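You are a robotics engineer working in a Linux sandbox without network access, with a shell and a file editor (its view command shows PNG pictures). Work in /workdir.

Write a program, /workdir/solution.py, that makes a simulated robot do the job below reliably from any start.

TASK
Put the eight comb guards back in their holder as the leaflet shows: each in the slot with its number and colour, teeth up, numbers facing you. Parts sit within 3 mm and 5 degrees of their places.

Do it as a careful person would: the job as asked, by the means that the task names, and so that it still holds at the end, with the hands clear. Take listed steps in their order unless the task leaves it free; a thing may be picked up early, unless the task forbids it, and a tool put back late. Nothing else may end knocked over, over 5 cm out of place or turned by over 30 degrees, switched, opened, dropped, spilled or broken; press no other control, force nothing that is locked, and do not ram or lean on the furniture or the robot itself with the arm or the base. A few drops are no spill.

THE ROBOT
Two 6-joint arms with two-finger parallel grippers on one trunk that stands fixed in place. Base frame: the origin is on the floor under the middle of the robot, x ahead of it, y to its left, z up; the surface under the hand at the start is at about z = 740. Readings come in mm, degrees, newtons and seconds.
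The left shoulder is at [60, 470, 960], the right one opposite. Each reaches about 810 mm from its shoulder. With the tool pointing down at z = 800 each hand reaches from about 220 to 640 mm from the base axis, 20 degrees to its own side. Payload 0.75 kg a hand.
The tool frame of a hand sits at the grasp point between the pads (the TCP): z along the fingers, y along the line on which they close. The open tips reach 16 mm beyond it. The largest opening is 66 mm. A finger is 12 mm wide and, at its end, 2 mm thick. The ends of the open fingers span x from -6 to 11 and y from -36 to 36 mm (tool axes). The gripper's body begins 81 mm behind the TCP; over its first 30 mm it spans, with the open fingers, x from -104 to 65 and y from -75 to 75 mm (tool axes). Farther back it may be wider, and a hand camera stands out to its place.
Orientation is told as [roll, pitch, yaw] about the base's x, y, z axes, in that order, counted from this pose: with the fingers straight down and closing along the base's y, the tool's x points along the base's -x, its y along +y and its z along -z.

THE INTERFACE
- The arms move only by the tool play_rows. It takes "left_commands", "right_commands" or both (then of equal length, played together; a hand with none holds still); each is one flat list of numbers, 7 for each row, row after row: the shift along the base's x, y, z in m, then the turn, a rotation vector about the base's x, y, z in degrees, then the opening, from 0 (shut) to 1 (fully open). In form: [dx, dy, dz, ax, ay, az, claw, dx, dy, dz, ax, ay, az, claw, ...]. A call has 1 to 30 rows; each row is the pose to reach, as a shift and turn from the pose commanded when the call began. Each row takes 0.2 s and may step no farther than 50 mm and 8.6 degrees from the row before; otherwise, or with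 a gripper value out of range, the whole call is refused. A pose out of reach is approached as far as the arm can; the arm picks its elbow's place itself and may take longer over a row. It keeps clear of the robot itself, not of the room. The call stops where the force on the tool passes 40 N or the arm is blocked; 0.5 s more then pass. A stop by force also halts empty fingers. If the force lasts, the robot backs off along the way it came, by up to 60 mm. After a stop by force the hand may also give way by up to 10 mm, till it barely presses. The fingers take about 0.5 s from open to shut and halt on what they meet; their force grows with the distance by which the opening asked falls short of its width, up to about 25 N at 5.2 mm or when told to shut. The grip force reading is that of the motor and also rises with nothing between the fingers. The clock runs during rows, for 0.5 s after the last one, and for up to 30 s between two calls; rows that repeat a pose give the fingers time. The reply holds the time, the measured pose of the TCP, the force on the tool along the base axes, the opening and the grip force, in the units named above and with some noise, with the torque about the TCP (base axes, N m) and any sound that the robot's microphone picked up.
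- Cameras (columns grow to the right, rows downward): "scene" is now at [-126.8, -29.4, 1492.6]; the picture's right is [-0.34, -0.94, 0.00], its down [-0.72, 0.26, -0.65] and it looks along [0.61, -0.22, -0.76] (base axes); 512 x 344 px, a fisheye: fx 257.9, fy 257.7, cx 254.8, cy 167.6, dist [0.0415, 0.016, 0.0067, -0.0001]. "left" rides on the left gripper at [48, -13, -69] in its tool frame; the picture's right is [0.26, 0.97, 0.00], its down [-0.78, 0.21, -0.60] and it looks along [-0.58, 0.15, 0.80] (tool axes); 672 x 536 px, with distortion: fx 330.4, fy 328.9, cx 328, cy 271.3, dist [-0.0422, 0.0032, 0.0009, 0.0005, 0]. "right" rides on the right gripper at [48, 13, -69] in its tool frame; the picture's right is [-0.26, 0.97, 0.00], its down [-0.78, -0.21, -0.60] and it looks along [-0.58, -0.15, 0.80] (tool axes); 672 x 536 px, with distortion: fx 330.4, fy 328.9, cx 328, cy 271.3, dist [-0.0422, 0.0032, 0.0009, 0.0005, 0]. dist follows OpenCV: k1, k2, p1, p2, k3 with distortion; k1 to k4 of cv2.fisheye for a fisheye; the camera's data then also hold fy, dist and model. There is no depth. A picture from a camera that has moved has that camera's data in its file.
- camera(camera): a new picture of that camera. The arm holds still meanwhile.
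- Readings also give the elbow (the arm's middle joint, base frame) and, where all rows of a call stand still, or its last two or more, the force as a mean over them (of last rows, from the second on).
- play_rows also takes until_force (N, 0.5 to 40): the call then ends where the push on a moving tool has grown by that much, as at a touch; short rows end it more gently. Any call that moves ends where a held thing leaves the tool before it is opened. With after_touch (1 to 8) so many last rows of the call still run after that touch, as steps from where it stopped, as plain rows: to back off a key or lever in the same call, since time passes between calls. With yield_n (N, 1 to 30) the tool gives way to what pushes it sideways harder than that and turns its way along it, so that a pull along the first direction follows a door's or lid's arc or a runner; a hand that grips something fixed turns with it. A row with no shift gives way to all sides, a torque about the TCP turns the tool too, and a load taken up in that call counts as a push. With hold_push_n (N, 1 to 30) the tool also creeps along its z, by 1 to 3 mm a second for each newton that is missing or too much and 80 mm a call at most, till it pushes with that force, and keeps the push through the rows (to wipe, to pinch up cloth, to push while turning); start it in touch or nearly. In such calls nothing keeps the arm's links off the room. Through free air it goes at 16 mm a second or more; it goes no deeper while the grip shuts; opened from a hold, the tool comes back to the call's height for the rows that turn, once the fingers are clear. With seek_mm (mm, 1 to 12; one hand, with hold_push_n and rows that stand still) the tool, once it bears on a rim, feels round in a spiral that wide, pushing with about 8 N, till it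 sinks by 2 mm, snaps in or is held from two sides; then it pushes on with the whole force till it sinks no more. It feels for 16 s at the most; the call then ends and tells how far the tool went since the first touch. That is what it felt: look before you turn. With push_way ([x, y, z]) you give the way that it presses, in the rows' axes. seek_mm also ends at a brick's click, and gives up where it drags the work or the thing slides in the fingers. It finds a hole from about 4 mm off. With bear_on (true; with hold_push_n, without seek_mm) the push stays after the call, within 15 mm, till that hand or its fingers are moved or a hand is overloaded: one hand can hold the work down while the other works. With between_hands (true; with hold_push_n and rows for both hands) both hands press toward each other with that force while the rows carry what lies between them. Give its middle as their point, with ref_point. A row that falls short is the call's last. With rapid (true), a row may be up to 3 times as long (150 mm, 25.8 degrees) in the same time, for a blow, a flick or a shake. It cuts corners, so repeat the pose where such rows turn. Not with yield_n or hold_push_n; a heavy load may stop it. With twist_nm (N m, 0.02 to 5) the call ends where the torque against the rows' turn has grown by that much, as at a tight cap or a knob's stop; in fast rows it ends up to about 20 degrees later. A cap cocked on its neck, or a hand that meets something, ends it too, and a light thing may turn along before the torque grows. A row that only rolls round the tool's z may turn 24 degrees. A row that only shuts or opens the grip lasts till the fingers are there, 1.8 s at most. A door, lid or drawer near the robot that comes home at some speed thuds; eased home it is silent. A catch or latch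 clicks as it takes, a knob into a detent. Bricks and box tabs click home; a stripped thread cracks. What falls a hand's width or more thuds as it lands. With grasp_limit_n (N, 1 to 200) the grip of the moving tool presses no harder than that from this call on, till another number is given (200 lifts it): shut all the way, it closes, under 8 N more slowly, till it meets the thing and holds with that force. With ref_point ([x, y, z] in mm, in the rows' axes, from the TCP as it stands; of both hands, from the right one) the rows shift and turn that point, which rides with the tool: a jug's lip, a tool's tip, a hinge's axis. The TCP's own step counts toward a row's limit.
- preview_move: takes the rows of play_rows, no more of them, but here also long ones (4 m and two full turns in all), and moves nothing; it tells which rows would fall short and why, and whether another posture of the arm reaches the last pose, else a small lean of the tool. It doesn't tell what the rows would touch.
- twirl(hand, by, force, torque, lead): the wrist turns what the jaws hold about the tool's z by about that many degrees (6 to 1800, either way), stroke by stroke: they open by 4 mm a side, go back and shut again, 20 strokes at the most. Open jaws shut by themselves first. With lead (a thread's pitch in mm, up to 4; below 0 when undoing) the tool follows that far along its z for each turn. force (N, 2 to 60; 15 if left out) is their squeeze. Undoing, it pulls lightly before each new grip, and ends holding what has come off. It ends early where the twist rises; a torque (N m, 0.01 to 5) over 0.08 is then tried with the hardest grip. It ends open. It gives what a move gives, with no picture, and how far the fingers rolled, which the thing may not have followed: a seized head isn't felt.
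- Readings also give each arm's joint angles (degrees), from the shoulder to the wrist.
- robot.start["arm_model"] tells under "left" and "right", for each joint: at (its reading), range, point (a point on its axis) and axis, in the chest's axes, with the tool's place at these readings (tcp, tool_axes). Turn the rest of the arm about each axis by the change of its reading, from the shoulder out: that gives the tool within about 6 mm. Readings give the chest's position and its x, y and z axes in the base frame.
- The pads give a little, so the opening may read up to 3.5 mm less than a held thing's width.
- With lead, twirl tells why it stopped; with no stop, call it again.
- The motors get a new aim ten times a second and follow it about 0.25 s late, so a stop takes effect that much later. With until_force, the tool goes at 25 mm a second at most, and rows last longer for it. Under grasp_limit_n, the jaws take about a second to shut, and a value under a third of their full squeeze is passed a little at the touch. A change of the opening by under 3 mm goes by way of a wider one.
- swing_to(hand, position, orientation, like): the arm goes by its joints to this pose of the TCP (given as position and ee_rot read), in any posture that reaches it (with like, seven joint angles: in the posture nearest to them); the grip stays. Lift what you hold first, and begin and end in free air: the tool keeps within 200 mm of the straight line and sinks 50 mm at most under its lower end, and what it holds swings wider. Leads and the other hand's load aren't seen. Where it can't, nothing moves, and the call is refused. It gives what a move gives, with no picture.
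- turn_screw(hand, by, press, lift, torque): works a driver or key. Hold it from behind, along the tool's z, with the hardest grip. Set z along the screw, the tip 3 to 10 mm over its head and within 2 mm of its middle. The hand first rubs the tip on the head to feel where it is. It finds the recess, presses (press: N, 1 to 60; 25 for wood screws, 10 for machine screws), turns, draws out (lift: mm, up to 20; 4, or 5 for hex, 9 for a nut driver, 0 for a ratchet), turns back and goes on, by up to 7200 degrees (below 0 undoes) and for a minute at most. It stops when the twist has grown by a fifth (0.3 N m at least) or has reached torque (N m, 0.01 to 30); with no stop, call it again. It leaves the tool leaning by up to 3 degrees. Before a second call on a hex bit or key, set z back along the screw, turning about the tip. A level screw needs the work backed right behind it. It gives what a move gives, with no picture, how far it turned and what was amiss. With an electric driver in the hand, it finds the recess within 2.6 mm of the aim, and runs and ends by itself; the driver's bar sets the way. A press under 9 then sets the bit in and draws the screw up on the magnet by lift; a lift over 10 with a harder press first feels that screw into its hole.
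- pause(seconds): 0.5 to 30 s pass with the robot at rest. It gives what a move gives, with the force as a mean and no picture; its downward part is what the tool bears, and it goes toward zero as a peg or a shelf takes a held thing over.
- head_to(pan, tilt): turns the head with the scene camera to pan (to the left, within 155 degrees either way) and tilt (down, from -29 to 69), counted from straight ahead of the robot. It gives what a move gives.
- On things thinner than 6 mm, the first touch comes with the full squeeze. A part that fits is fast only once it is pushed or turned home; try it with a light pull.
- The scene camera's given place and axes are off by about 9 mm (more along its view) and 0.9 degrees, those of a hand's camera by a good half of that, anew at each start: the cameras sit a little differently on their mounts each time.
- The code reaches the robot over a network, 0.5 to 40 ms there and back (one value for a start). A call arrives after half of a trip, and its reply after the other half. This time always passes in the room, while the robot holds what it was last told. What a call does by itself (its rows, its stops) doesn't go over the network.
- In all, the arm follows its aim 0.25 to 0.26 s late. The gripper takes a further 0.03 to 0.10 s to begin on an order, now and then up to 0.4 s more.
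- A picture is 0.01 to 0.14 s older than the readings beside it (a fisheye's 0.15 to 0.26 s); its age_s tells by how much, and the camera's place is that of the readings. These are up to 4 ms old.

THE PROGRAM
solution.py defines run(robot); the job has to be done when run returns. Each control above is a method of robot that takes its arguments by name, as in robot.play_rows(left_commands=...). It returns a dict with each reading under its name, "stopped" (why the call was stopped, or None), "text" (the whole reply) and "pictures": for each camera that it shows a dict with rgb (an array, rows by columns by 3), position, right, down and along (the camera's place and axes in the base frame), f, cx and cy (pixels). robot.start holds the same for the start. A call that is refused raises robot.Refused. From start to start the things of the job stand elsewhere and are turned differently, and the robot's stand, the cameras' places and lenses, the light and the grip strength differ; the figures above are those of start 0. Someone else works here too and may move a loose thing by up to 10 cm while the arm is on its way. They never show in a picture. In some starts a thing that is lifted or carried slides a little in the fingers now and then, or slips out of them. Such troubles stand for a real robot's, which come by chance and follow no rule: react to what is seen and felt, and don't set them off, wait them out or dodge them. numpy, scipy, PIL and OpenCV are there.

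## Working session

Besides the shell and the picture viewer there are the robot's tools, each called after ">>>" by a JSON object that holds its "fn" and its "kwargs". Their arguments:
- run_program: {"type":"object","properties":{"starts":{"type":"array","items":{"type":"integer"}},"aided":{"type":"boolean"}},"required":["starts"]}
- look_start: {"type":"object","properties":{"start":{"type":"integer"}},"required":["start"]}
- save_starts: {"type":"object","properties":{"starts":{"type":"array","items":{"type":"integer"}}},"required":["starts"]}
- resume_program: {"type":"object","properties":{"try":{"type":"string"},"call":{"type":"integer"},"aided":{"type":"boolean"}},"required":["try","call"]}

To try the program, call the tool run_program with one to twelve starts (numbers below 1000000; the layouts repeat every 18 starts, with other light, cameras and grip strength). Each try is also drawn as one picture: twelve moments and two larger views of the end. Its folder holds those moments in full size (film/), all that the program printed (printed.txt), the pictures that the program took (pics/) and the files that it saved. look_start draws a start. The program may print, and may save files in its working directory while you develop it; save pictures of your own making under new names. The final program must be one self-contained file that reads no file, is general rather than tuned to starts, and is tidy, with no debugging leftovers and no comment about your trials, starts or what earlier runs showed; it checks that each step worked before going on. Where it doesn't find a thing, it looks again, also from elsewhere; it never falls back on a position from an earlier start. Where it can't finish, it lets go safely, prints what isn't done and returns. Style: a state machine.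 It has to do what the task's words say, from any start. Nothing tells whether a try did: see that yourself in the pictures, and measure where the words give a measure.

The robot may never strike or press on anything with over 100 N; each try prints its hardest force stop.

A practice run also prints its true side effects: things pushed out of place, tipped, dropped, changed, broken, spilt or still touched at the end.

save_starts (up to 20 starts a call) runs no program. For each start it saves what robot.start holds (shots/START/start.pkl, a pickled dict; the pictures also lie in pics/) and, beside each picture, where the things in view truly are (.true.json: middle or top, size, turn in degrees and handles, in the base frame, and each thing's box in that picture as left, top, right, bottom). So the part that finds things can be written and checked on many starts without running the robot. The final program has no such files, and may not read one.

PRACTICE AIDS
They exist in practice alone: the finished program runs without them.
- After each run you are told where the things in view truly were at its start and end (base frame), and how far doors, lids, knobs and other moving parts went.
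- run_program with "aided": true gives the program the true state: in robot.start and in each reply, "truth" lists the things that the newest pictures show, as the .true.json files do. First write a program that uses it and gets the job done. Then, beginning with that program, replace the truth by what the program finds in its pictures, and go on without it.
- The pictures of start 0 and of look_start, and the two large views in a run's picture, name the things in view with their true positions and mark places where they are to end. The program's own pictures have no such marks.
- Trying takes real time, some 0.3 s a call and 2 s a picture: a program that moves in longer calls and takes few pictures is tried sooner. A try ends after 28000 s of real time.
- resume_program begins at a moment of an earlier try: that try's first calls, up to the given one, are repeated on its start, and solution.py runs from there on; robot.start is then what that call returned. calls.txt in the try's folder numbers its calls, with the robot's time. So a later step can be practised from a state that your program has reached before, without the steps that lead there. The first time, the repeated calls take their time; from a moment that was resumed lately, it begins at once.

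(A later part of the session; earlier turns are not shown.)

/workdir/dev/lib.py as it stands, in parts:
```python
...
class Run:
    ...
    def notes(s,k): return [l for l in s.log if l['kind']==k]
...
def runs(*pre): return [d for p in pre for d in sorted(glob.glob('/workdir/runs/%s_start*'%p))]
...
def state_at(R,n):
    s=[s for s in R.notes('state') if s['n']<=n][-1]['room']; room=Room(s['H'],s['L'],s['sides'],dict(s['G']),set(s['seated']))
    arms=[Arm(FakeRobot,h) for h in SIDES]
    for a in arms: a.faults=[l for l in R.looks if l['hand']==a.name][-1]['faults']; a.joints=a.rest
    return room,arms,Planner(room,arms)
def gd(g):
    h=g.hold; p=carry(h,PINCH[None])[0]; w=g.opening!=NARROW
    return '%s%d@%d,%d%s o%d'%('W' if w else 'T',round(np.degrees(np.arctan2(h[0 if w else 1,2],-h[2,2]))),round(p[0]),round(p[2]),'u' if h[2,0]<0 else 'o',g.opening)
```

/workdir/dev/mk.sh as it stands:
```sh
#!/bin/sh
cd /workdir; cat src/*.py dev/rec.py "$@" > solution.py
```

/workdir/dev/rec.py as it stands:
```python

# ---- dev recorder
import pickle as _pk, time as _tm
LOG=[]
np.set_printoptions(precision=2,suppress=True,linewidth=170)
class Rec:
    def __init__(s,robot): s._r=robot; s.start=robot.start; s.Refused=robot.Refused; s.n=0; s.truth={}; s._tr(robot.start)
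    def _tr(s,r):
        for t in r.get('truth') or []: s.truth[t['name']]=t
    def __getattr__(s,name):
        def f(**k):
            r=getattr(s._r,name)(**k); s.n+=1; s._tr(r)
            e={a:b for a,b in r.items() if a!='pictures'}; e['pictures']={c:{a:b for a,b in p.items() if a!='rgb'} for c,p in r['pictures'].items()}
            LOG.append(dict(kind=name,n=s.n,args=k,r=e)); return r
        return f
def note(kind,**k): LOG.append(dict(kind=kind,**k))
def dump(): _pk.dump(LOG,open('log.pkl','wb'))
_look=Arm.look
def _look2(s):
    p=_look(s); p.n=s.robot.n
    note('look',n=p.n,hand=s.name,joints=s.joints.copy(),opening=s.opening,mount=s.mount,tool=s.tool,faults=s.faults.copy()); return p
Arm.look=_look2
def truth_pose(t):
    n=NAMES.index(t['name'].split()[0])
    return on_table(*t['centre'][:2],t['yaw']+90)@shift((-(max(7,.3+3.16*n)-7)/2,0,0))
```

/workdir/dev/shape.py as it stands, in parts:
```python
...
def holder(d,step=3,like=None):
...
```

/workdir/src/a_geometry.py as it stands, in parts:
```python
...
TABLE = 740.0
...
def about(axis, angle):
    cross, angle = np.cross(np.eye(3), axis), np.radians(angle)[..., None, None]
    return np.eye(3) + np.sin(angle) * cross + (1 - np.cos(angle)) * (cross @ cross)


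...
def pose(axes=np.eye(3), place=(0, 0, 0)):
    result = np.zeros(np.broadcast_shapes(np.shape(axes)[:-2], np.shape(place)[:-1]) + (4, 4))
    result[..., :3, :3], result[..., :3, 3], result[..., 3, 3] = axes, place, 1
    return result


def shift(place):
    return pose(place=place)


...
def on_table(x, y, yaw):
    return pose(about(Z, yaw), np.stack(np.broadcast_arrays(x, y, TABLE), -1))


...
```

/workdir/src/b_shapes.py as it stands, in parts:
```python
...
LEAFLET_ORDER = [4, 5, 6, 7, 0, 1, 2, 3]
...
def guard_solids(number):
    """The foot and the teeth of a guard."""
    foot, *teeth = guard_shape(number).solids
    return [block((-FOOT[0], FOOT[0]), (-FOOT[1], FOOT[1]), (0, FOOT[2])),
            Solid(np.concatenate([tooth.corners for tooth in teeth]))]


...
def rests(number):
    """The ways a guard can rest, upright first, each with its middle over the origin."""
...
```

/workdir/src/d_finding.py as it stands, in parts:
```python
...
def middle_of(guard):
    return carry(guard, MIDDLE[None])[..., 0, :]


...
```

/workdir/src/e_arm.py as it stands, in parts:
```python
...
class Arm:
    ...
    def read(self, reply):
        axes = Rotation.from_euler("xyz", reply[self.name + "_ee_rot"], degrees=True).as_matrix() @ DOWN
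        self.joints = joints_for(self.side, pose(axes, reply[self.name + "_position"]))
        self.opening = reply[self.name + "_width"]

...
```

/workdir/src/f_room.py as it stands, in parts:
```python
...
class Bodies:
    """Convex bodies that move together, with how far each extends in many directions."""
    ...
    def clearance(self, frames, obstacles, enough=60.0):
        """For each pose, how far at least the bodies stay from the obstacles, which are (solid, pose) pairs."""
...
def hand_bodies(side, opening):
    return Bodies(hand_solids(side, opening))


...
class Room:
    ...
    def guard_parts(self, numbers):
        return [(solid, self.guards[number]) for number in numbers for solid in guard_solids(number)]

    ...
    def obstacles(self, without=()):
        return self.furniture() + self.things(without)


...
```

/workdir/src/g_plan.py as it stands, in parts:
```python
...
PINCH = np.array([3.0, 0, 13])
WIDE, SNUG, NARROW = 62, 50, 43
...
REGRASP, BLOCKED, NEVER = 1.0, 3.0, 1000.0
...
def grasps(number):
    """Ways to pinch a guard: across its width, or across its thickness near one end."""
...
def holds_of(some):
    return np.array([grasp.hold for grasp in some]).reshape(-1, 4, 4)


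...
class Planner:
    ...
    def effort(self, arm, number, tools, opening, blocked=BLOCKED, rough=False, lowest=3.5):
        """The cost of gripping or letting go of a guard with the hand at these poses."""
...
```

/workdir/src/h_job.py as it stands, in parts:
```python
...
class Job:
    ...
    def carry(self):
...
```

```bash
cd /workdir; export OMP_NUM_THREADS=1 OPENBLAS_NUM_THREADS=1; (timeout 500 python tmp/p3.py 1 14 > tmp/o1.txt 2>&1 &) ; timeout 500 python tmp/p3.py 2 14 > tmp/o2.txt 2>&1; sleep 20; cat tmp/o1.txt tmp/o2.txt | cut -c1-220
```

```text
4 [301. 428.] [-254.  398.] 6s yL:T100@0,14o o43>(418,344 lie)[3.3] yL:T40@0,14o o43>(360,320)[1.8] yL:W30@0,30u>S[0.1]
2 [252. 242.] [-303.  209.] 3s gL:W100@-4,23o>(355,25 lie)[3.3] gR:W65@-1,38u>S[0.5]
2 [ 409. -305.] [-140. -330.] 1s wR:W60@-1,38u>S[0.2]
4 [358. -28.] [-195.  -53.] 2s bL:T58@5,50o o43>(360,240)[3.3] bL:W50@-1,38u>S[0.3]
1 [ 467. -249.] [ -84. -281.] 2s gR:W-40@4,23o>(410,-240)[1.9] gR:W60@-1,38u>S[0.2]
4 [ 457. -412.] [ -95. -443.] 2s rR:T68@6,52u o43>(410,-80)[2.7] rR:W60@-1,38u>S[0.6]
2 [ 625. -491.] [  78. -518.] 0s pR:W70@-2,46u>S[1.2]
2 [266. 127.] [-289.   94.] 0s gR:W55@-1,38u>S[0.9]
4 [ 556. -380.] [   6. -403.] 7s tR:T90@0,14u o43>(401,-135 lie)[3.7] tR:T30@0,14o o43>(360,0)[2.0] tL:W40@-1,38u>S[0.3]
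3 [ 571. -343.] [  20. -372.] 9s oR:T-90@0,14o o43>(410,-346 lie)[4.1] oR:T-42@3,48u o43>(260,0)[2.2] *bL:T45@5,50o o43>(410,400)[3.2] oL:W40@-1,38u>S[0.0]
2 [599. 343.] [ 52. 306.] 6s bL:W80@-1,38u>S[1.2]
2 [ 355. -533.] [-256. -516.] 5s wR:W80@-1,38o>(414,-344 lie)[2.4] wR:W60@-1,38u>S[0.3]
2 [ 358. -319.] [-192. -349.] 6s tR:W100@-4,14o>(305,-105 lie)[4.4] tL:W40@-4,23o>(260,80)[2.6] tL:W40@-1,38u>S[0.2]
4 [ 645. -336.] [  92. -367.] 1s gR:T65@2,46u o43>(410,-80)[2.5] gR:W60@-1,38u>S[0.2]
1 [ 582. -392.] [  29. -423.] 5s wR:W-90@4,14u>(429,-416 lie)[3.5] wR:W-50@4,23u>(410,-320)[1.9] wR:W50@-1,38u>S[0.3]
3 [ 319. -482.] [-231. -512.] 2s pR:T-40@0,14u o43>(410,-240)[2.3] pR:W40@-1,38u>S[0.4]
2 [303. -92.] [-250. -118.] 6s tR:W100@-4,14o>(305,-105 lie)[3.7] tL:W40@-4,23o>(260,0)[2.0] tL:W40@-1,38u>S[0.3]
2 [506. 448.] [-45. 416.] 2s gL:W58@-2,48u>S[1.7]
1 [385.  -4.] [-165.  -39.] 2s wL:W-70@4,56u>(410,0)[2.0] wR:W60@-1,38u>S[0.2]
4 [374. 404.] [-183.  379.] 1s gL:T50@0,14u o43>(260,80)[2.0] gR:W55@-1,38u>S[0.2]
3 [ 284. -302.] [-269. -333.] 5s tR:T-110@0,14o o43>(310,-294 lie)[3.4] tR:T-50@0,14u o43>(260,-80)[2.0] tL:W55@-1,38u>S[0.2]
3 [457.  78.] [-105.   49.] 2s yR:T-60@-3,36u o43>(260,-80)[2.6] yL:W30@0,30u>S[0.2]
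2 [498. 308.] [-58. 284.] 6s yL:W90@-4,23o>(390,383 lie)[3.4] yL:W50@-4,23u>(410,320)[1.7] yL:W30@0,30u>S[0.1]
3 [ 282. -443.] [-271. -474.] 6s bR:T-90@0,14o o43>(432,-333 lie)[3.9] bR:T-42@5,50o o43>(260,0)[2.3] bL:W60@-1,38u>S[0.2]
2 [ 591. -122.] [  38. -154.] 0s FAIL gap 1
3 [ 312. -307.] [-241. -337.] 5s pR:T-90@0,14u o43>(343,-339 lie)[3.6] pR:T-50@0,14u o43>(260,-80)[2.2] pL:W50@-1,38u>S[0.4]
1 [ 590. -410.] [  29. -439.] 6s bR:W-90@4,14u>(373,-262 lie)[4.0] bR:W-55@4,52o>(310,-160)[2.2] bL:W55@-1,38u>S[0.5]
2 [501. -26.] [-106.  -11.] 4s yL:W130@-4,14u>(405,214 lie)[3.8] yL:W50@-4,23u>S[0.8]
```

```bash
cd /workdir; sh dev/mk.sh dev/log.py dev/drop.py; cat tmp/t.py | head -30
```

```text
"""compact trace: t.py RUNPREFIX [from to]"""
import sys,glob,re
for d in sorted(glob.glob('/workdir/runs/'+sys.argv[1]+'*')):
    L=open(d+'/trace.txt').read().splitlines()
    if len(sys.argv)>2:
        for l in L:
            if int(sys.argv[2])<=int(l.split()[0])<=int(sys.argv[3]): print(l[:125])
        continue
    print('#',d.split('/')[-1]); out=[]; overs=0
    for l in L:
        w=l.split()
        if w[1]=='==': out.append('%s:%s'%(w[0],' '.join(x for x in w[4:-1] if x[0]!='o' or x[1]=='r').replace('left','L').replace('right','R')) if w[3]=='approach' else w[0]+':'+w[3])
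        elif w[1]=='!!' and 'left the tool' not in l: out.append('\n   !!%s %s'%(w[0],' '.join(w[2:])[:110]))
        elif w[1]=='forget': out.append('forget '+w[2])
        elif w[1]=='over': overs+=1
        elif w[1]=='release':
            if overs>6: out.append('(%d overs)'%overs)
            overs=0
        elif w[1]=='anyhow': out.append('anyhow %s %s'%(w[3],w[4]))
        elif w[1]=='track' and float(w[4].split('/')[0])<.42 and w[3] not in('yellow','teal','pink'): out.append('low%s %s'%(w[0],w[4]))
    print(' | '.join(out))
```

>>> {"fn": "run_program", "kwargs": {"starts": [130,131,132,133,134,135]}}

```text
start 130: the program ran to its end; ended at 1191 s after 461 calls; force stops 0; side effects: none; picture: runs/025_start130/film.png
truly, at the start (base frame, mm): yellow comb guard middle [463.0, -299.0, 766.0], turned 144.0 degrees; teal comb guard middle [384.0, -147.0, 767.0], turned 40.0 degrees; pink comb guard middle [434.0, 38.0, 768.0], turned 27.0 degrees; green comb guard middle [587.0, 138.0, 769.0], turned -89.0 degrees; orange comb guard middle [440.0, 169.0, 770.0], turned 34.0 degrees; blue comb guard middle [541.0, -482.0, 771.0], turned 124.0 degrees; red comb guard middle [449.0, 102.0, 772.0], turned 149.0 degrees; white comb guard middle [492.0, -353.0, 773.0], turned 168.0 degrees
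truly, at the end (base frame, mm): yellow comb guard middle [522.0, 20.0, 780.0], turned -90.0 degrees; teal comb guard middle [522.0, -40.0, 781.0], turned -90.0 degrees; pink comb guard middle [522.0, -100.0, 782.0], turned -90.0 degrees; green comb guard middle [523.0, -160.0, 783.0], turned -90.0 degrees; orange comb guard middle [590.0, 20.0, 804.0], turned -90.0 degrees; blue comb guard middle [683.0, -126.0, 762.0], turned 103.0 degrees; red comb guard middle [593.0, -100.0, 806.0], turned -90.0 degrees; white comb guard middle [594.0, -160.0, 807.0], turned -90.0 degrees
carry: the held thing left the tool
carry: the held thing left the tool
Not in the holder: blue
cpu 256

start 131: the program ran to its end; ended at 1092 s after 526 calls; force stops 0; side effects: none; picture: runs/025_start131/film.png
truly, at the start (base frame, mm): yellow comb guard middle [298.0, -195.0, 766.0], turned -140.0 degrees; teal comb guard middle [416.0, -12.0, 767.0], turned -137.0 degrees; pink comb guard middle [430.0, -276.0, 768.0], turned 157.0 degrees; green comb guard middle [640.0, 218.0, 769.0], turned -7.0 degrees; orange comb guard middle [557.0, 284.0, 770.0], turned -22.0 degrees; blue comb guard middle [651.0, 51.0, 771.0], turned -104.0 degrees; red comb guard middle [436.0, 163.0, 772.0], turned -110.0 degrees; white comb guard middle [420.0, -205.0, 773.0], turned 106.0 degrees
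truly, at the end (base frame, mm): yellow comb guard middle [522.0, 120.0, 780.0], turned -90.0 degrees; teal comb guard middle [522.0, 60.0, 781.0], turned -90.0 degrees; pink comb guard middle [522.0, 0.0, 782.0], turned -90.0 degrees; green comb guard middle [524.0, -60.0, 783.0], turned -90.0 degrees; orange comb guard middle [590.0, 120.0, 804.0], turned -90.0 degrees; blue comb guard middle [591.0, 60.0, 805.0], turned -90.0 degrees; red comb guard middle [593.0, 0.0, 806.0], turned -91.0 degrees; white comb guard middle [594.0, -60.0, 807.0], turned -90.0 degrees
approach: the orange guard isn't where it was
carry: the held thing left the tool
carry: the held thing left the tool
carry: the held thing left the tool
carry: the held thing left the tool
All eight guards are in the holder.
cpu 97

start 132: the program ran to its end; ended at 960 s after 462 calls; force stops 0; side effects: none; picture: runs/025_start132/film.png
truly, at the start (base frame, mm): yellow comb guard middle [597.0, -159.0, 766.0], turned -172.0 degrees; teal comb guard middle [645.0, 367.0, 767.0], turned 158.0 degrees; pink comb guard middle [316.0, -2.0, 768.0], turned -74.0 degrees; green comb guard middle [343.0, 118.0, 769.0], turned 57.0 degrees; orange comb guard middle [519.0, 358.0, 770.0], turned 27.0 degrees; blue comb guard middle [644.0, -59.0, 771.0], turned 50.0 degrees; red comb guard middle [424.0, -46.0, 772.0], turned -74.0 degrees; white comb guard middle [396.0, -294.0, 773.0], turned -161.0 degrees
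truly, at the end (base frame, mm): yellow comb guard middle [522.0, 120.0, 780.0], turned -90.0 degrees; teal comb guard middle [522.0, 60.0, 781.0], turned -90.0 degrees; pink comb guard middle [522.0, 0.0, 782.0], turned -89.0 degrees; green comb guard middle [523.0, -60.0, 783.0], turned -90.0 degrees; orange comb guard middle [590.0, 120.0, 804.0], turned -90.0 degrees; blue comb guard middle [592.0, 60.0, 805.0], turned -90.0 degrees; red comb guard middle [593.0, 0.0, 806.0], turned -90.0 degrees; white comb guard middle [595.0, -60.0, 807.0], turned -90.0 degrees
carry: the held thing left the tool
carry: the held thing left the tool
carry: the held thing left the tool
carry: the held thing left the tool
All eight guards are in the holder.
cpu 99

start 133: the program ran to its end; ended at 1720 s after 627 calls; force stops 0; side effects: none; picture: runs/025_start133/film.png
truly, at the start (base frame, mm): yellow comb guard middle [411.0, -308.0, 766.0], turned 84.0 degrees; teal comb guard middle [445.0, 48.0, 767.0], turned 73.0 degrees; pink comb guard middle [443.0, -132.0, 768.0], turned 24.0 degrees; green comb guard middle [457.0, 289.0, 769.0], turned 137.0 degrees; orange comb guard middle [587.0, 310.0, 770.0], turned -85.0 degrees; blue comb guard middle [628.0, 45.0, 771.0], turned -92.0 degrees; red comb guard middle [294.0, 51.0, 772.0], turned -94.0 degrees; white comb guard middle [417.0, -34.0, 773.0], turned 180.0 degrees; comb guard leaflet middle [785.0, 79.0, 873.0], turned -83.0 degrees
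truly, at the end (base frame, mm): yellow comb guard middle [522.0, 120.0, 780.0], turned -90.0 degrees; teal comb guard middle [522.0, 60.0, 781.0], turned -90.0 degrees; pink comb guard middle [522.0, 0.0, 782.0], turned -90.0 degrees; green comb guard middle [523.0, -60.0, 783.0], turned -90.0 degrees; orange comb guard middle [590.0, 120.0, 804.0], turned -90.0 degrees; blue comb guard middle [637.0, 37.0, 769.0], turned -90.0 degrees; red comb guard middle [593.0, 0.0, 806.0], turned -90.0 degrees; white comb guard middle [595.0, -60.0, 807.0], turned -90.0 degrees
carry: the held thing left the tool
carry: the held thing left the tool
carry: the held thing left the tool
carry: the held thing left the tool
Not in the holder: blue
cpu 474

start 134: the program ran to its end; ended at 1331 s after 594 calls; force stops 0; side effects: none; picture: runs/025_start134/film.png
truly, at the start (base frame, mm): yellow comb guard middle [431.0, -212.0, 766.0], turned -153.0 degrees; teal comb guard middle [608.0, 94.0, 767.0], turned 144.0 degrees; pink comb guard middle [447.0, -95.0, 768.0], turned -105.0 degrees; green comb guard middle [530.0, 170.0, 769.0], turned 144.0 degrees; orange comb guard middle [630.0, -89.0, 770.0], turned -104.0 degrees; blue comb guard middle [333.0, -506.0, 771.0], turned 87.0 degrees; red comb guard middle [339.0, 69.0, 772.0], turned 135.0 degrees; white comb guard middle [614.0, -393.0, 773.0], turned 32.0 degrees
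truly, at the end (base frame, mm): yellow comb guard middle [522.0, -80.0, 780.0], turned -90.0 degrees; teal comb guard middle [522.0, -140.0, 781.0], turned -90.0 degrees; pink comb guard middle [522.0, -200.0, 782.0], turned -90.0 degrees; green comb guard middle [523.0, -260.0, 783.0], turned -90.0 degrees; blue comb guard middle [592.0, -140.0, 805.0], turned -90.0 degrees; red comb guard middle [593.0, -200.0, 806.0], turned -90.0 degrees; white comb guard middle [595.0, -261.0, 807.0], turned -90.0 degrees; clear heater lid middle [550.0, 635.0, 794.0], turned -87.0 degrees
carry: the held thing left the tool
carry: the held thing left the tool
carry: the held thing left the tool
carry: the held thing left the tool
Not in the holder: orange
cpu 161

start 135: the program ran to its end; ended at 1063 s after 521 calls; force stops 0; side effects: none; picture: runs/025_start135/film.png
truly, at the start (base frame, mm): yellow comb guard middle [584.0, -390.0, 766.0], turned 83.0 degrees; teal comb guard middle [407.0, 70.0, 767.0], turned -76.0 degrees; pink comb guard middle [561.0, -298.0, 768.0], turned -151.0 degrees; green comb guard middle [289.0, 187.0, 769.0], turned 51.0 degrees; orange comb guard middle [666.0, 216.0, 770.0], turned 80.0 degrees; blue comb guard middle [417.0, -78.0, 771.0], turned -91.0 degrees; red comb guard middle [483.0, 210.0, 772.0], turned -126.0 degrees; white comb guard middle [485.0, -348.0, 773.0], turned 171.0 degrees
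truly, at the end (base frame, mm): yellow comb guard middle [522.0, 70.0, 780.0], turned -90.0 degrees; teal comb guard middle [522.0, 10.0, 781.0], turned -90.0 degrees; pink comb guard middle [522.0, -50.0, 782.0], turned -90.0 degrees; green comb guard middle [523.0, -110.0, 783.0], turned -90.0 degrees; orange comb guard middle [590.0, 70.0, 804.0], turned -90.0 degrees; blue comb guard middle [592.0, 10.0, 805.0], turned -89.0 degrees; red comb guard middle [593.0, -50.0, 806.0], turned -89.0 degrees; white comb guard middle [595.0, -109.0, 807.0], turned -90.0 degrees
carry: the held thing left the tool
carry: the held thing left the tool
carry: the held thing left the tool
carry: the held thing left the tool
All eight guards are in the holder.
cpu 97
```

```bash
cd /workdir; ls runs | tail -7; python tmp/t.py 025_start130; python tmp/t.py 025_start133; python tmp/t.py 025_start134
```

```text
024_start129
025_start130
025_start131
025_start132
025_start133
025_start134
025_start135
# 025_start130
anyhow blue 0.16 | 97:orange L W-10@38u >(410,240) [1.4] | 123:orange L W55@38u >SLOT [0.4] | 155:blue R W30@38u >SLOT [1.0] | 
   !!166 DROP blue 602.2 -158.8 847.4 | forget blue | forget blue | 185:overview | anyhow blue 0.51 | forget blue | 195:overview | 
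   !!203 SHIFT blue 681.8 -133.2 762.0 > 656.3 -157.5 762.0 | 203:red L W0@38o >(310,80) [1.0] | 229:red R W55@38u >SLOT [0.0] | forget blue | anyhow blue 0.53 | 264:white R W25@56u >SLOT [0.5] | forget yellow | 295:yellow R W30@30u >SLOT [1.2] | 322:teal R W50@38u >SLOT [0.2] | 
   !!335 DROP teal 497.6 -40.3 853.8 | forget teal | forget teal | forget teal | anyhow teal 0.59 | forget teal | anyhow teal 0.53 | forget teal | 354:teal R W28@44u >SLOT [0.5] | 378:pink R W32@46u >SLOT [0.9] | 407:green L W40@30u >(410,0) [1.3] | low420 0.38/441 | 429:green R W55@38u >SLOT [0.2] | 455:inspect
# 025_start133
low63 0.20/356 | forget blue | 82:blue L W45@52u >(260,240) [2.3] * | 
   !!94 DROP blue 631.6 55.6 887.0 | forget blue | low105 0.17/216 | forget blue | low107 0.16/314 | forget blue | anyhow blue 0.29 | low109 0.10/331 | forget blue | anyhow blue 0.24 | low114 0.12/201 | forget blue | anyhow blue 0.37 | low153 0.10/277 | forget blue | low155 0.12/396 | forget blue | anyhow blue 0.38 | low157 0.11/199 | forget blue | anyhow blue 0.40 | low159 0.12/340 | forget blue | anyhow blue 0.68 | 159:orange L W30@38u >SLOT [0.3] | forget blue | 184:overview | low189 0.22/264 | forget blue | low191 0.15/386 | forget blue | anyhow blue 0.66 | forget blue | 191:overview | low197 0.17/372 | forget blue | low199 0.14/262 | forget blue | anyhow blue 0.33 | low201 0.12/236 | forget blue | anyhow blue 0.71 | 201:red L W-10@38o >(310,80) [1.6] | 
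   !!213 DROP red 307.8 79.9 789.3 | low218 0.21/497 | low220 0.18/463 | low222 0.34/474 | 236:red L W55@38u >SLOT [0.6] | 
   !!249 DROP red 567.5 8.9 836.5 | forget red | forget blue | low260 0.17/397 | forget blue | low262 0.20/304 | forget blue | anyhow blue 0.27 | low264 0.16/212 | forget blue | anyhow blue 0.68 | low266 0.37/320 | forget red | low268 0.18/217 | forget red | anyhow red 0.75 | 268:red L W100@14u >(355,134lie) [4.5] | forget blue | low295 0.14/414 | forget blue | low297 0.14/423 | forget blue | anyhow blue 0.71 | 297:red L W68@54u >SLOT [1.3] | 
   !!308 DROP red 515.5 80.4 837.6 | forget red | anyhow red 0.65 | 322:red L W90@14u >(347,57lie) [3.8] | forget teal | 353:red L W40@54u >SLOT [1.2] | forget blue | low383 0.13/251 | forget blue | low385 0.12/409 | forget blue | anyhow blue 0.70 | 385:white R W-20@38o >(310,-80) [1.3] | 411:white R W55@38u >SLOT [0.2] | 439:yellow R W0@30o >(310,-80) [1.3] | 463:yellow L W30@30u >SLOT [0.1] | 488:teal L W-20@30u >(360,80) [1.3] | 511:teal L W55@38u >SLOT [0.2] | 541:pink R W50@38u >SLOT [0.5] | 570:green L W-10@30u >(310,80) [1.3] | 593:green R W60@38u >SLOT [0.2] | 621:inspect
# 025_start134
low59 0.18/362 | forget orange | 81:orange R W40@50u >SLOT [2.1] | 
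   !!92 DROP orange 636.5 -82.7 845.9 | forget orange | low103 0.14/361 | forget orange | low105 0.19/383 | forget orange | low107 0.10/414 | forget orange | low110 0.13/211 | forget orange | low112 0.10/278 | forget orange | low115 0.11/292 | forget orange | low117 0.16/415 | forget orange | low120 0.09/147 | forget orange | low150 0.15/352 | forget orange | low152 0.16/371 | forget orange | low155 0.34/84 | forget orange | 
   !!155 SHIFT orange 632.3 -121.7 762.0 > 646.0 -81.5 762.0 | forget orange | 155:overview | low161 0.14/367 | forget orange | low163 0.16/400 | forget orange | low165 0.15/397 | forget orange | low167 0.11/131 | forget orange | low169 0.17/207 | forget orange | forget orange | 169:overview | low176 0.11/294 | forget orange | low178 0.17/294 | forget orange | low180 0.16/354 | forget orange | low182 0.13/153 | forget orange | 210:blue R W30@38o >(360,-400) [1.0] | 232:blue R W40@38u >SLOT [0.0] | 257:red L W-10@38u >(310,80) [1.2] | 281:red R W60@38u >SLOT [0.1] | 313:white R W-30@38u >(410,-320) [1.3] | 
   !!323 DROP white 490.7 -324.6 806.1 | forget white | 335:white R W30@38u >SLOT [0.3] | 360:yellow R W30@38u >SLOT [0.2] | 385:teal L T25@42u >(310,80) [2.6] | 409:teal R W30@38u >SLOT [0.3] | 
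   !!420 DROP teal 434.7 -194.3 849.8 | forget teal | 431:teal R W90@23u >(429,-256lie) [4.1] | 
   !!444 DROP teal 409.8 -239.5 769.9 | forget teal | 456:teal R W50@23u >(410,-240) [2.5] | 480:teal R W45@44u >SLOT [0.9] | 507:pink R W60@38u >SLOT [0.2] | 537:green L W-10@30u >(310,80) [1.4] | 560:green R W55@38u >SLOT [0.2] | 588:inspect
```

View /workdir/runs/025_start130/film.png

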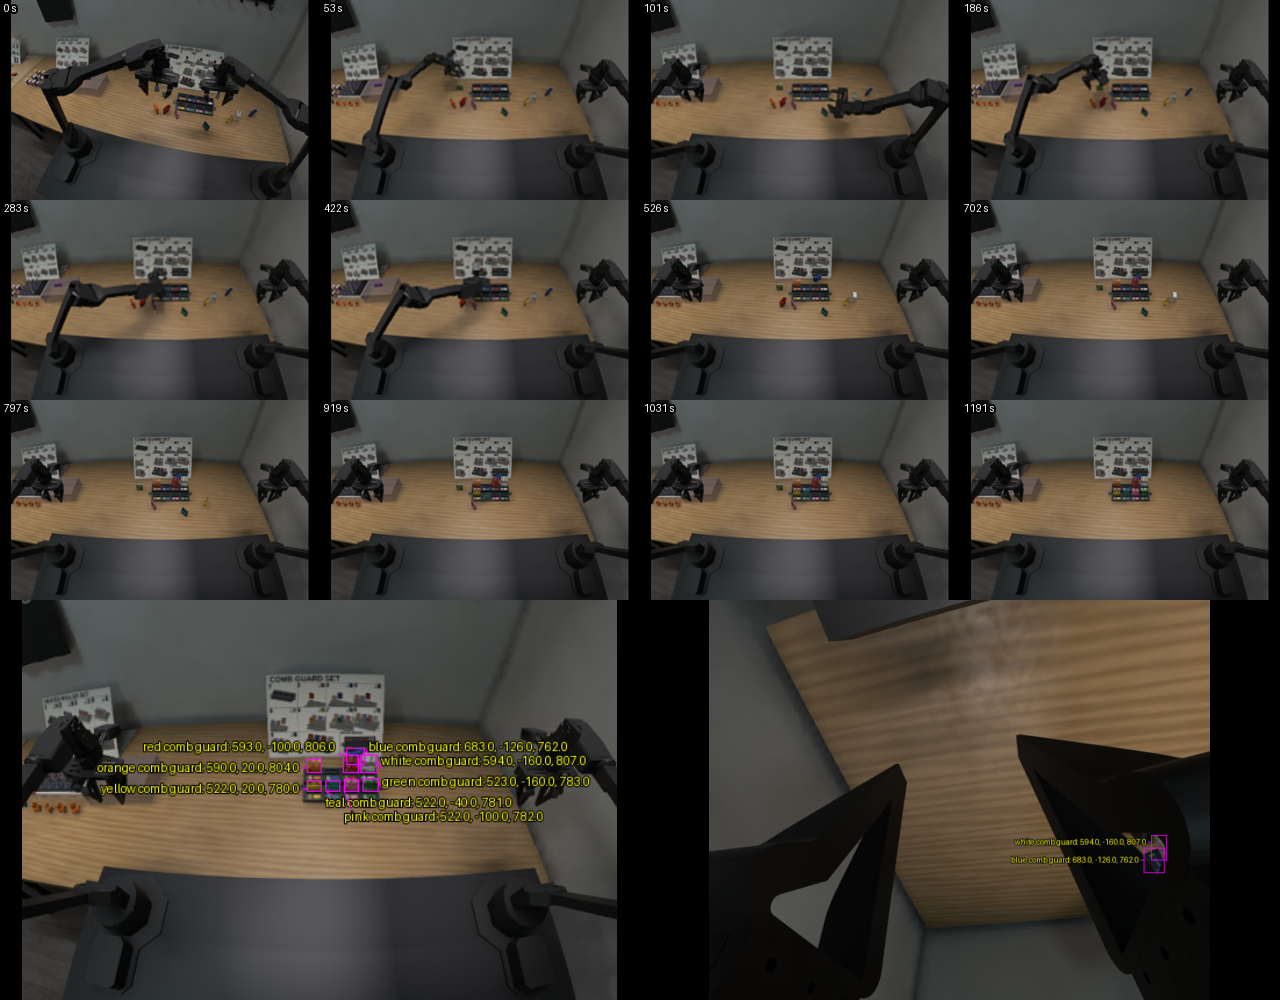

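```bash
cd /workdir; cat dev/lib.py | cut -c1-200; python tmp/t.py 024_start125 | cut -c1-900; grep -n "slipped\|left the tool\|DROP" runs/024_start125/trace.txt | cut -c1-160
```

```text
import glob as _g, pickle, json, sys, time, os
for _f in sorted(_g.glob('/workdir/src/*.py')): exec(compile(open(_f).read(),_f,'exec'))
np.set_printoptions(precision=2,suppress=True,linewidth=170)
def gam(a,g=.75): return (255*(np.clip(a,0,255)/255.)**g).astype(np.uint8)
def oldpics(run):
    out=[]
    for l in pickle.load(open(run+'/log.pkl','rb')):
        if l['kind']=='pic':
            p=l['r']['pictures'][l['hand']]; p['hand']=l['hand']; p['truth']=l['r'].get('truth'); p['last']=l['last']; out.append(p)
    return out
def readpose(r,h): return pose(Rotation.from_euler('xyz',r[h+'_ee_rot'],degrees=True).as_matrix()@DOWN,r[h+'_position'])
def image(pic,g=.75): return gam(255*pic.light**(1/2.2),g)
def draw(im,pic,shape,place,col=(0,255,0),sc=1,org=(0,0),blockers=(),rad=10):
    pts,_,_=visible_edges(pic,shape,place,blockers); uv=(pic.project(carry(place,pts))-org+.5)*sc-.5
    for u in uv: cv2.circle(im,(int(u[0]*16),int(u[1]*16)),rad,col,-1,cv2.LINE_AA,4)
def sheet(ims,cols,name='tmp/t0.png'):
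    h=max(i.shape[0] for i in ims); w=max(i.shape[1] for i in ims)
    S=np.zeros((h*((len(ims)-1)//cols+1),w*cols,3),np.uint8)
    for k,i in enumerate(ims): S[k//cols*h:k//cols*h+i.shape[0],k%cols*w:k%cols*w+i.shape[1]]=i
    cv2.imwrite('/workdir/'+name,S[...,::-1])
def crop(pic,c,half,size,g=.75):
    org=np.round(np.array(c)-half).astype(int); sc=size/(2*half)
    M=np.array([[sc,0,(.5-org[0])*sc-.5],[0,sc,(.5-org[1])*sc-.5]])
    return cv2.warpAffine(image(pic,g),M,(size,size),flags=cv2.INTER_CUBIC),sc,org
def truth_guards(truth):
    out={}
    for t in truth or []:
        nm=t['name'].split()[0]
        if nm in NAMES: out[NAMES.index(nm)]=t
    return out
class Run:
    def __init__(s,d):
        s.d=d if d.startswith('/') else '/workdir/runs/'+d; s.log=pickle.load(open(s.d+'/log.pkl','rb'))
        s.calls={l['n']:l for l in s.log if 'r' in l}; s.looks=[l for l in s.log if l['kind']=='look']
        s.files=dict(zip([n for n,l in s.calls.items() if l['kind']=='camera'],sorted([f for f in _g.glob(s.d+'/pics/*.png') if '/000_' not in f],key=lambda f:int(os.path.basename(f).split('_')[0]))))
    def notes(s,k): return [l for l in s.log if l['kind']==k]
    def data(s,n):
        c=s.calls[n]['args']['camera']; d=dict(s.calls[n]['r']['pictures'][c]); d['rgb']=cv2.imread(s.files[n])[...,::-1]; return d
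    def pic(s,l,tool=None):
        if isinstance(l,int):
            m=[k for k in s.looks if k['n']==l]
            if not m: return Picture(s.data(l))
            l=m[0]
        tool=l['tool'] if tool is None else tool
        p=Picture(s.data(l['n']),tool@l['mount']); p.blank_fingers(tool,l['opening']); return p
def caldata():
    D={}
    for k in (0,1): D.update(pickle.load(open(f'/workdir/tmp/c1_{k}.pkl','rb')))
    return D
def viewdata():
    D={}
    for k in (0,1): D.update(pickle.load(open(f'/workdir/tmp/c2_{k}.pkl','rb')))
    return D
def calpic(R,k,camera):
    l=[a for a in R.looks if a['n']==k]
    if l: return R.pic(l[0],camera@inverse(l[0]['mount']))
    p=R.pic(k); p.camera=camera; return p
import glob
def runs(*pre): return [d for p in pre for d in sorted(glob.glob('/workdir/runs/%s_start*'%p))]
def startno(d): return int(d.split('start')[-1])
def start_truth(d):
    out={}
    for f in glob.glob('/workdir/shots/%d/pics/*.true.json'%(startno(d)%18)):
        for t in json.load(open(f))['things']:
            nm=t['name'].split()[0]
            if nm in NAMES and 'comb' in t['name']:
                n=NAMES.index(nm); out[n]=on_table(*t['centre'][:2],t['yaw']+90)@shift((-(max(7,.3+3.16*n)-7)/2,0,0))
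            elif t['name']=='comb guard leaflet': out['L']=t
    return out
class FakeRobot:
    start={h+k:v for h in SIDES for k,v in (('_ee_rot',[0,0,0]),('_position',[300,200*SIDES[h],1000]),('_width',66))}
def state_at(R,n):
    s=[s for s in R.notes('state') if s['n']<=n][-1]['room']; room=Room(s['H'],s['L'],s['sides'],dict(s['G']),set(s['seated']))
    arms=[Arm(FakeRobot,h) for h in SIDES]
    for a in arms: a.faults=[l for l in R.looks if l['hand']==a.name][-1]['faults']; a.joints=a.rest
    return room,arms,Planner(room,arms)
def gd(g):
    h=g.hold; p=carry(h,PINCH[None])[0]; w=g.opening!=NARROW
    return '%s%d@%d,%d%s o%d'%('W' if w else 'T',round(np.degrees(np.arctan2(h[0 if w else 1,2],-h[2,2]))),round(p[0]),round(p[2]),'u' if h[2,0]<0 else 'o',g.opening)
# 024_start125

   !!74 SHIFT orange 446.0 38.4 766.0 > 431.8 74.6 766.0 | 74:orange L W-10@38u >(410,80) [1.1] | low77 0.11/403 | forget orange | 
   !!77 approach Setback("the orange guard isn't where it was") | 85:orange L W-20@38o >(360,80) [1.1] | 108:orange L W40@38u >SLOT [0.0] | 134:blue L W40@45u >SLOT [0.6] | 160:red L W60@38u >SLOT [0.8] | 
   !!173 DROP red 545.2 21.0 862.3 | forget red | low184 0.14/297 | forget red | low186 0.13/356 | forget red | forget red | low193 0.12/314 | forget red | anyhow red 0.70 | low195 0.14/341 | forget red | low198 0.40/88 | forget red | anyhow red 0.82 | low203 0.20/318 | forget red | anyhow red 0.81 | low205 0.22/278 | forget red | anyhow red 0.51 | anyhow red 0.50 | anyhow red 0.76 | low247 0.14/306 | forget red | low249 0.19/425 | forget red | anyhow red 0.68 | low253 0.31/269 | forget red | low257 0.14/371 | forget red | anyhow red 0.66 | low286 0.17/263 | forget red | low288 0.31/292 | forget red | anyhow red 0.71 | low290 0.19/233 | forget red | anyhow red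 0.62 | low292 0.19/314 | forget red | anyhow red 0.50 | low304 0.34/111 | forget red | low309 0.15/338 | forget red | anyhow red 0.72 | 309:red R T-25@52o >(360,-240) [2.8] | forget red | forget white | anyhow red 0.59 | anyhow red
   !!348 DROP red 477.8 -168.9 818.5 | forget red | forget yellow | 365:red R W70@54u >SLOT [1.4] | 392:teal L W30@30u >(310,240) [1.4] * | 
   !!402 DROP teal 386.2 -72.2 813.7 | forget teal | 414:teal L W30@30u >(310,240) [1.3] * | 440:white R W60@38u >SLOT [0.3] | 468:yellow R W30@30u >(360,0) [1.3] | 491:yellow L W30@30u >SLOT [0.1] | 515:teal L W40@38u >SLOT [0.2] | 542:pink R W50@38u >SLOT [0.4] | 569:green L W40@38o >(410,0) [1.5] | 596:green R W55@38u >SLOT [0.2] | 622:inspect
101:173 !! DROP red 545.2 21.0 862.3
102:175 !! carry Setback('the held thing left the tool')
232:320 !! carry Setback("the right arm didn't get there: stopped in row 11 (right hand): the held thing left the tool; the commanded pose is now the measured o
254:348 !! DROP red 477.8 -168.9 818.5
255:350 !! carry Setback('the held thing left the tool')
299:402 !! DROP teal 386.2 -72.2 813.7
300:404 !! carry Setback('the held thing left the tool')
```

```bash
cd /workdir; grep -h "anyhow\|fits_at.*blue" runs/025_start133/trace.txt | tail -6; grep -h "anyhow.*blue\|fits_at.*blue" runs/025_start130/trace.txt | tail -5; grep -h "anyhow.*orange\|fits_at.*orange" runs/025_start134/trace.txt | tail -8; cat tmp/vc.py | head -20
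```

```text
297    fits_at 297 blue 0.23 lead 0.03 653.2 39.3 742.7 up 1.0 0.0 -0.0 2.7s
297    anyhow 297 blue 0.71 644.6 47.0 762.6 0.7 -0.0 0.7 17s
322    anyhow 322 red 0.65 498.9 79.4 766.9 -1.0 -0.0 -0.3 19s
383    fits_at 383 blue 0.22 lead 0.01 664.2 45.0 751.3 up -1.0 0.0 0.2 3.2s
385    fits_at 385 blue 0.18 lead 0.00 648.9 42.6 747.6 up 1.0 0.0 -0.0 3.2s
385    anyhow 385 blue 0.70 644.6 47.4 762.0 0.7 -0.0 0.7 19s
203    fits_at 203 blue 0.47 lead 0.22 681.8 -133.2 763.0 up 0.0 -1.0 -0.0 3.0s
259    fits_at 259 blue 0.51 lead 0.16 681.8 -133.6 762.9 up 0.0 -1.0 0.0 2.7s
261    fits_at 261 blue 0.51 lead 0.22 681.9 -133.7 763.5 up 0.0 -1.0 -0.0 2.6s
261    anyhow 261 blue 0.53 681.4 -134.2 764.6 0.0 -1.0 -0.0 15s
264    fits_at 264 blue 0.43 lead 0.22 681.4 -134.1 761.6 up 0.0 -1.0 -0.0 2.9s
163    fits_at 163 orange 0.65 lead 0.36 632.1 -121.8 762.8 up 0.0 1.0 -0.0 2.8s
165    fits_at 165 orange 0.60 lead 0.30 633.1 -122.1 761.9 up 0.0 1.0 0.0 2.8s
167    fits_at 167 orange 0.54 lead 0.23 632.4 -121.9 762.2 up 0.0 1.0 0.0 2.5s
169    fits_at 169 orange 0.53 lead 0.25 632.4 -122.1 762.0 up 0.0 1.0 0.0 2.9s
176    fits_at 176 orange 0.59 lead 0.19 632.4 -122.2 761.7 up 0.0 1.0 0.0 2.8s
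178    fits_at 178 orange 0.61 lead 0.23 632.1 -122.4 762.0 up 0.0 1.0 0.0 2.4s
180    fits_at 180 orange 0.63 lead 0.39 632.3 -122.0 762.4 up 0.0 1.0 -0.0 2.3s
182    fits_at 182 orange 0.58 lead 0.25 632.4 -121.9 762.0 up 0.0 1.0 0.0 2.3s
"""vc.py START:CALL ... close crops around the last fit, with and without the overlay"""
import sys; sys.path.insert(0,'dev')
from lib import *
ims=[]
for a in sys.argv[1:]:
    s,n=a.split(':'); n=int(n); R=Run(sorted(glob.glob('/workdir/runs/*_start'+s))[-1]); p=R.pic(n)
    f=max([f for f in R.notes('fit') if f['n']==n],key=lambda f:f['share']); c=p.project(middle_of(f['pose'])[None])[0]
    half=int(48*330/length(middle_of(f['pose'])-p.camera[:3,3]))
    im,sc,org=crop(p,c,half,400,.6); draw(im,p,guard_shape(f['what']),f['pose'],sc=sc,org=org,rad=14)
    cv2.putText(im,'%s %.2f'%(a,f['share']),(5,20),0,.6,(0,255,0),2); ims.append(im)
sheet(ims,3,'tmp/t1.png')
```

```bash
cd /workdir; export OMP_NUM_THREADS=1 OPENBLAS_NUM_THREADS=1; cat > tmp/p4.py <<'EOF'
import sys; sys.path.insert(0,'dev')
from lib import *
def best(P,room,n,skews,seated=True):
    g=room.guards[n]; out=[]
    every=[x for x in grasps(n) if x.opening!=SNUG]; H=holds_of(every)
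    for sk in skews:
        b=(NEVER,)
        tools=g@H; pin=carry(tools,PINCH[None])[:,0]
        tools=shift(pin)@pose(about(Z,sk))@shift(-pin)@tools
        for op in (WIDE,NARROW):
            ok=hand_bodies(1,op).clearance(tools,room.guard_parts([n]))>3
            if sk: ok&=np.abs(tools[:,2,1])<.5
            for a in P.arms:
                c=P.effort(a,n,tools,op,0)+NEVER*~ok; i=c.argmin()
                if c[i]<b[0]: b=(round(c[i],1),a.name,gd(every[i]),op)
        out.append((sk,b))
    return out
if len(sys.argv)==1:
  for d,call,n in (('025_start130',195,5),('025_start133',191,5),('025_start134',169,4)):
    R=Run(d); f=max([f for f in R.notes('fit') if f['what']==n and call-12<f['n']<=call],key=lambda f:f['share'])
    st=[s for s in R.notes('state') if s['n']<=call and n in s['room']['G']][-1]
    room,arms,P=state_at(R,st['n']); print(d,middle_of(room.guards[n]),room.guards[n][:3,:3].round(2).tolist(),room.seated)
    print([x for x in best(P,room,n,(0,-12,12,-24,24,-36,36)) if x[1][0]<NEVER])
else:
  rng=np.random.default_rng(int(sys.argv[1])); D=runs('022'); res=[]
  for k in range(int(sys.argv[2])):
    R=Run(D[rng.integers(len(D))]); st=[s for s in R.notes('state') if s['name']=='release']; s=st[rng.integers(len(st)//2)]; room,arms,P=state_at(R,s['n'])
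    n=[k for k in LEAFLET_ORDER if k in room.loose][0]; r=rng.integers(1,5)
    while 1:
        g=room.holder@shift(-TABLE*Z)@on_table(rng.uniform(70,135),rng.uniform(-140,140),rng.uniform(0,360))@rests(n)[r]
        if Bodies(guard_solids(n)).clearance(g,room.obstacles([n])[1:])>0: break
    room.guards[n]=g; room.seated=set()
    o=best(P,room,n,(0,-12,12,-24,24,-36,36)); ok=[x[1][0]<NEVER for x in o]; res.append([ok[0],any(ok[:3]),any(ok[:5]),any(ok),r>2])
  res=np.array(res); print(res.mean(0), res[res[:,4]].mean(0))
EOF
python tmp/p4.py; python tmp/p4.py 1 80
```

```text
025_start130 [ 682.09 -133.52  762.  ] [[0.82, -0.0, -0.57], [0.57, 0.0, 0.82], [0.0, -1.0, 0.0]] {4}
[]
025_start133 [643.75  46.94 762.28] [[0.68, -0.01, -0.73], [0.01, 1.0, -0.0], [0.73, -0.01, 0.68]] {4}
[]
025_start134 [ 632.42 -122.14  762.  ] [[1.0, -0.0, 0.0], [0.0, 0.0, -1.0], [0.0, 1.0, 0.0]] set()
[]
[0.1  0.2  0.3  0.33 0.56] [0.16 0.29 0.38 0.42 1.  ]
```

```bash
cd /workdir; cat > tmp/lint.py <<'EOF'
import ast,glob,re,collections
src=''.join(open(f).read() for f in sorted(glob.glob('/workdir/src/*.py'))); tree=ast.parse(src)
words=collections.Counter(re.findall(r'[A-Za-z_]\w*',src))
defs=set()
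for n in ast.walk(tree):
    if isinstance(n,(ast.FunctionDef,ast.ClassDef)): defs.add(n.name)
    elif isinstance(n,ast.Name) and isinstance(n.ctx,ast.Store): defs.add(n.id)
    elif isinstance(n,ast.Attribute) and isinstance(n.ctx,ast.Store): defs.add(n.attr)
    elif isinstance(n,ast.alias): defs.add(n.asname or n.name)
print('once:',[d for d in defs if words[d]<2])
loads={n.attr for n in ast.walk(tree) if isinstance(n,ast.Attribute) and isinstance(n.ctx,ast.Load)}
print('attr never read:',{n.attr for n in ast.walk(tree) if isinstance(n,ast.Attribute) and isinstance(n.ctx,ast.Store)}-loads)
for f in ast.walk(tree):
    if isinstance(f,ast.FunctionDef):
        L={n.id for n in ast.walk(f) if isinstance(n,ast.Name) and isinstance(n.ctx,ast.Load)}
        S={n.id for n in ast.walk(f) if isinstance(n,ast.Name) and isinstance(n.ctx,ast.Store)}|{a.arg for a in f.args.args}
        if S-L-{'_','self'}: print('unused in',f.name,S-L-{'_','self'})
print('lines',src.count('\n'),'over 120:',sum(len(l)>120 for l in src.splitlines()))
for f in sorted(glob.glob('/workdir/src/*.py')):
    for i,l in enumerate(open(f)):
        if len(l)>121: print(f[-14:],i+1,len(l)-1,l.strip()[:40])
EOF
python tmp/lint.py; cat tmp/ed.py
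```

```text
once: []
attr never read: set()
unused in guard_solids {'foot'}
lines 1928 over 120: 37
rc/b_shapes.py 119 127 return [shift(-carry(way, MIDDLE[None])[
rc/c_vision.py 113 128 match = ramp(np.abs((hue - middle + 180)
rc/c_vision.py 218 122 met = trust * np.exp(-2 * misses ** 2) *
rc/c_vision.py 240 131 return np.concatenate([((found - picture
rc/c_vision.py 249 123 edges.append((picture, points, pixels + 
c/d_finding.py 45 126 return find_fixture(picture, holder_shap
c/d_finding.py 110 124 _, _, stats, centres = cv2.connectedComp
c/d_finding.py 162 123 score, moved = slide_shape(self.picture,
c/d_finding.py 176 130 """The guard near where it is expected; 
c/d_finding.py 178 125 fits = [fit for fit in self.fit(places, 
c/d_finding.py 183 131 places = [place for one in turned(expect
c/d_finding.py 188 128 """This fit, or the one with front and b
/src/g_plan.py 36 127 return pose(about(Z, -side * angles / 4)
/src/g_plan.py 46 125 kinds = [(about(Y, -around), (x, 0, z), 
/src/g_plan.py 48 122 kinds += [(about(Z, skew) @ about(Y, -wa
/src/g_plan.py 52 132 kinds += [(about(X, way * slanting) @ ab
/src/g_plan.py 118 121 suited = np.array([grasp.opening != NARR
/src/g_plan.py 136 127 options.append((self.effort(arm, number,
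/src/g_plan.py 144 126 """For each place where a guard may lie,
/src/g_plan.py 178 130 total = cost + left[hopeful] + self.effo
/src/g_plan.py 230 124 later = Planner(replace(room, guards={**
/src/g_plan.py 234 129 if length(room.guards[other][:3, 3] - mo
r/src/h_job.py 289 124 solids += [Solid(carry(inverse(self.move
r/src/h_job.py 290 122 stops = [arm.joints] + find_way(arm, joi
r/src/h_job.py 327 122 tools = np.array([shift(up * Z) @ tool @
r/src/h_job.py 329 124 good = ((leeway(joints) > 0) & (np.abs(j
r/src/h_job.py 378 123 joints = joints[able][hand_bodies(arm.si
r/src/h_job.py 404 130 cameras = pose(about(Z, heading) @ about
r/src/h_job.py 417 122 able = able[hand_bodies(arm.side, 66).cl
r/src/h_job.py 418 122 total = cost + np.abs(joints - arm.joint
r/src/h_job.py 440 126 return self.is_explained(point), number 
r/src/h_job.py 443 121 if not any(other == number and length(po
r/src/h_job.py 455 123 """The best fit of a resting guard near 
r/src/h_job.py 460 125 return fits[0], fits[0].share - max((fit
r/src/h_job.py 482 132 and not self.is_explained(point) and sel
r/src/h_job.py 501 123 if self.believes(picture, number, fit, l
r/src/h_job.py 504 122 leaning = self.spotter(picture, number).
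def sub(f,a,b,c=1):
    f='/workdir/'+(f if '/' in f else 'src/'+f); s=open(f).read(); assert s.count(a)>=1,(f,a)
    assert c==0 or s.count(a)==1,('many',f,a)
    open(f,'w').write(s.replace(a,b))
def between(f,a,b,new):
    f='/workdir/'+(f if '/' in f else 'src/'+f); s=open(f).read(); assert s.count(a)==1,(f,a,s.count(a)); i=s.index(a); j=s.index(b,i+1) if b else len(s)
    open(f,'w').write(s[:i]+new+s[j:])
A,B,C,D,E,F,G,J='a_geometry.py b_shapes.py c_vision.py d_finding.py e_arm.py f_room.py g_plan.py h_job.py'.split()
```

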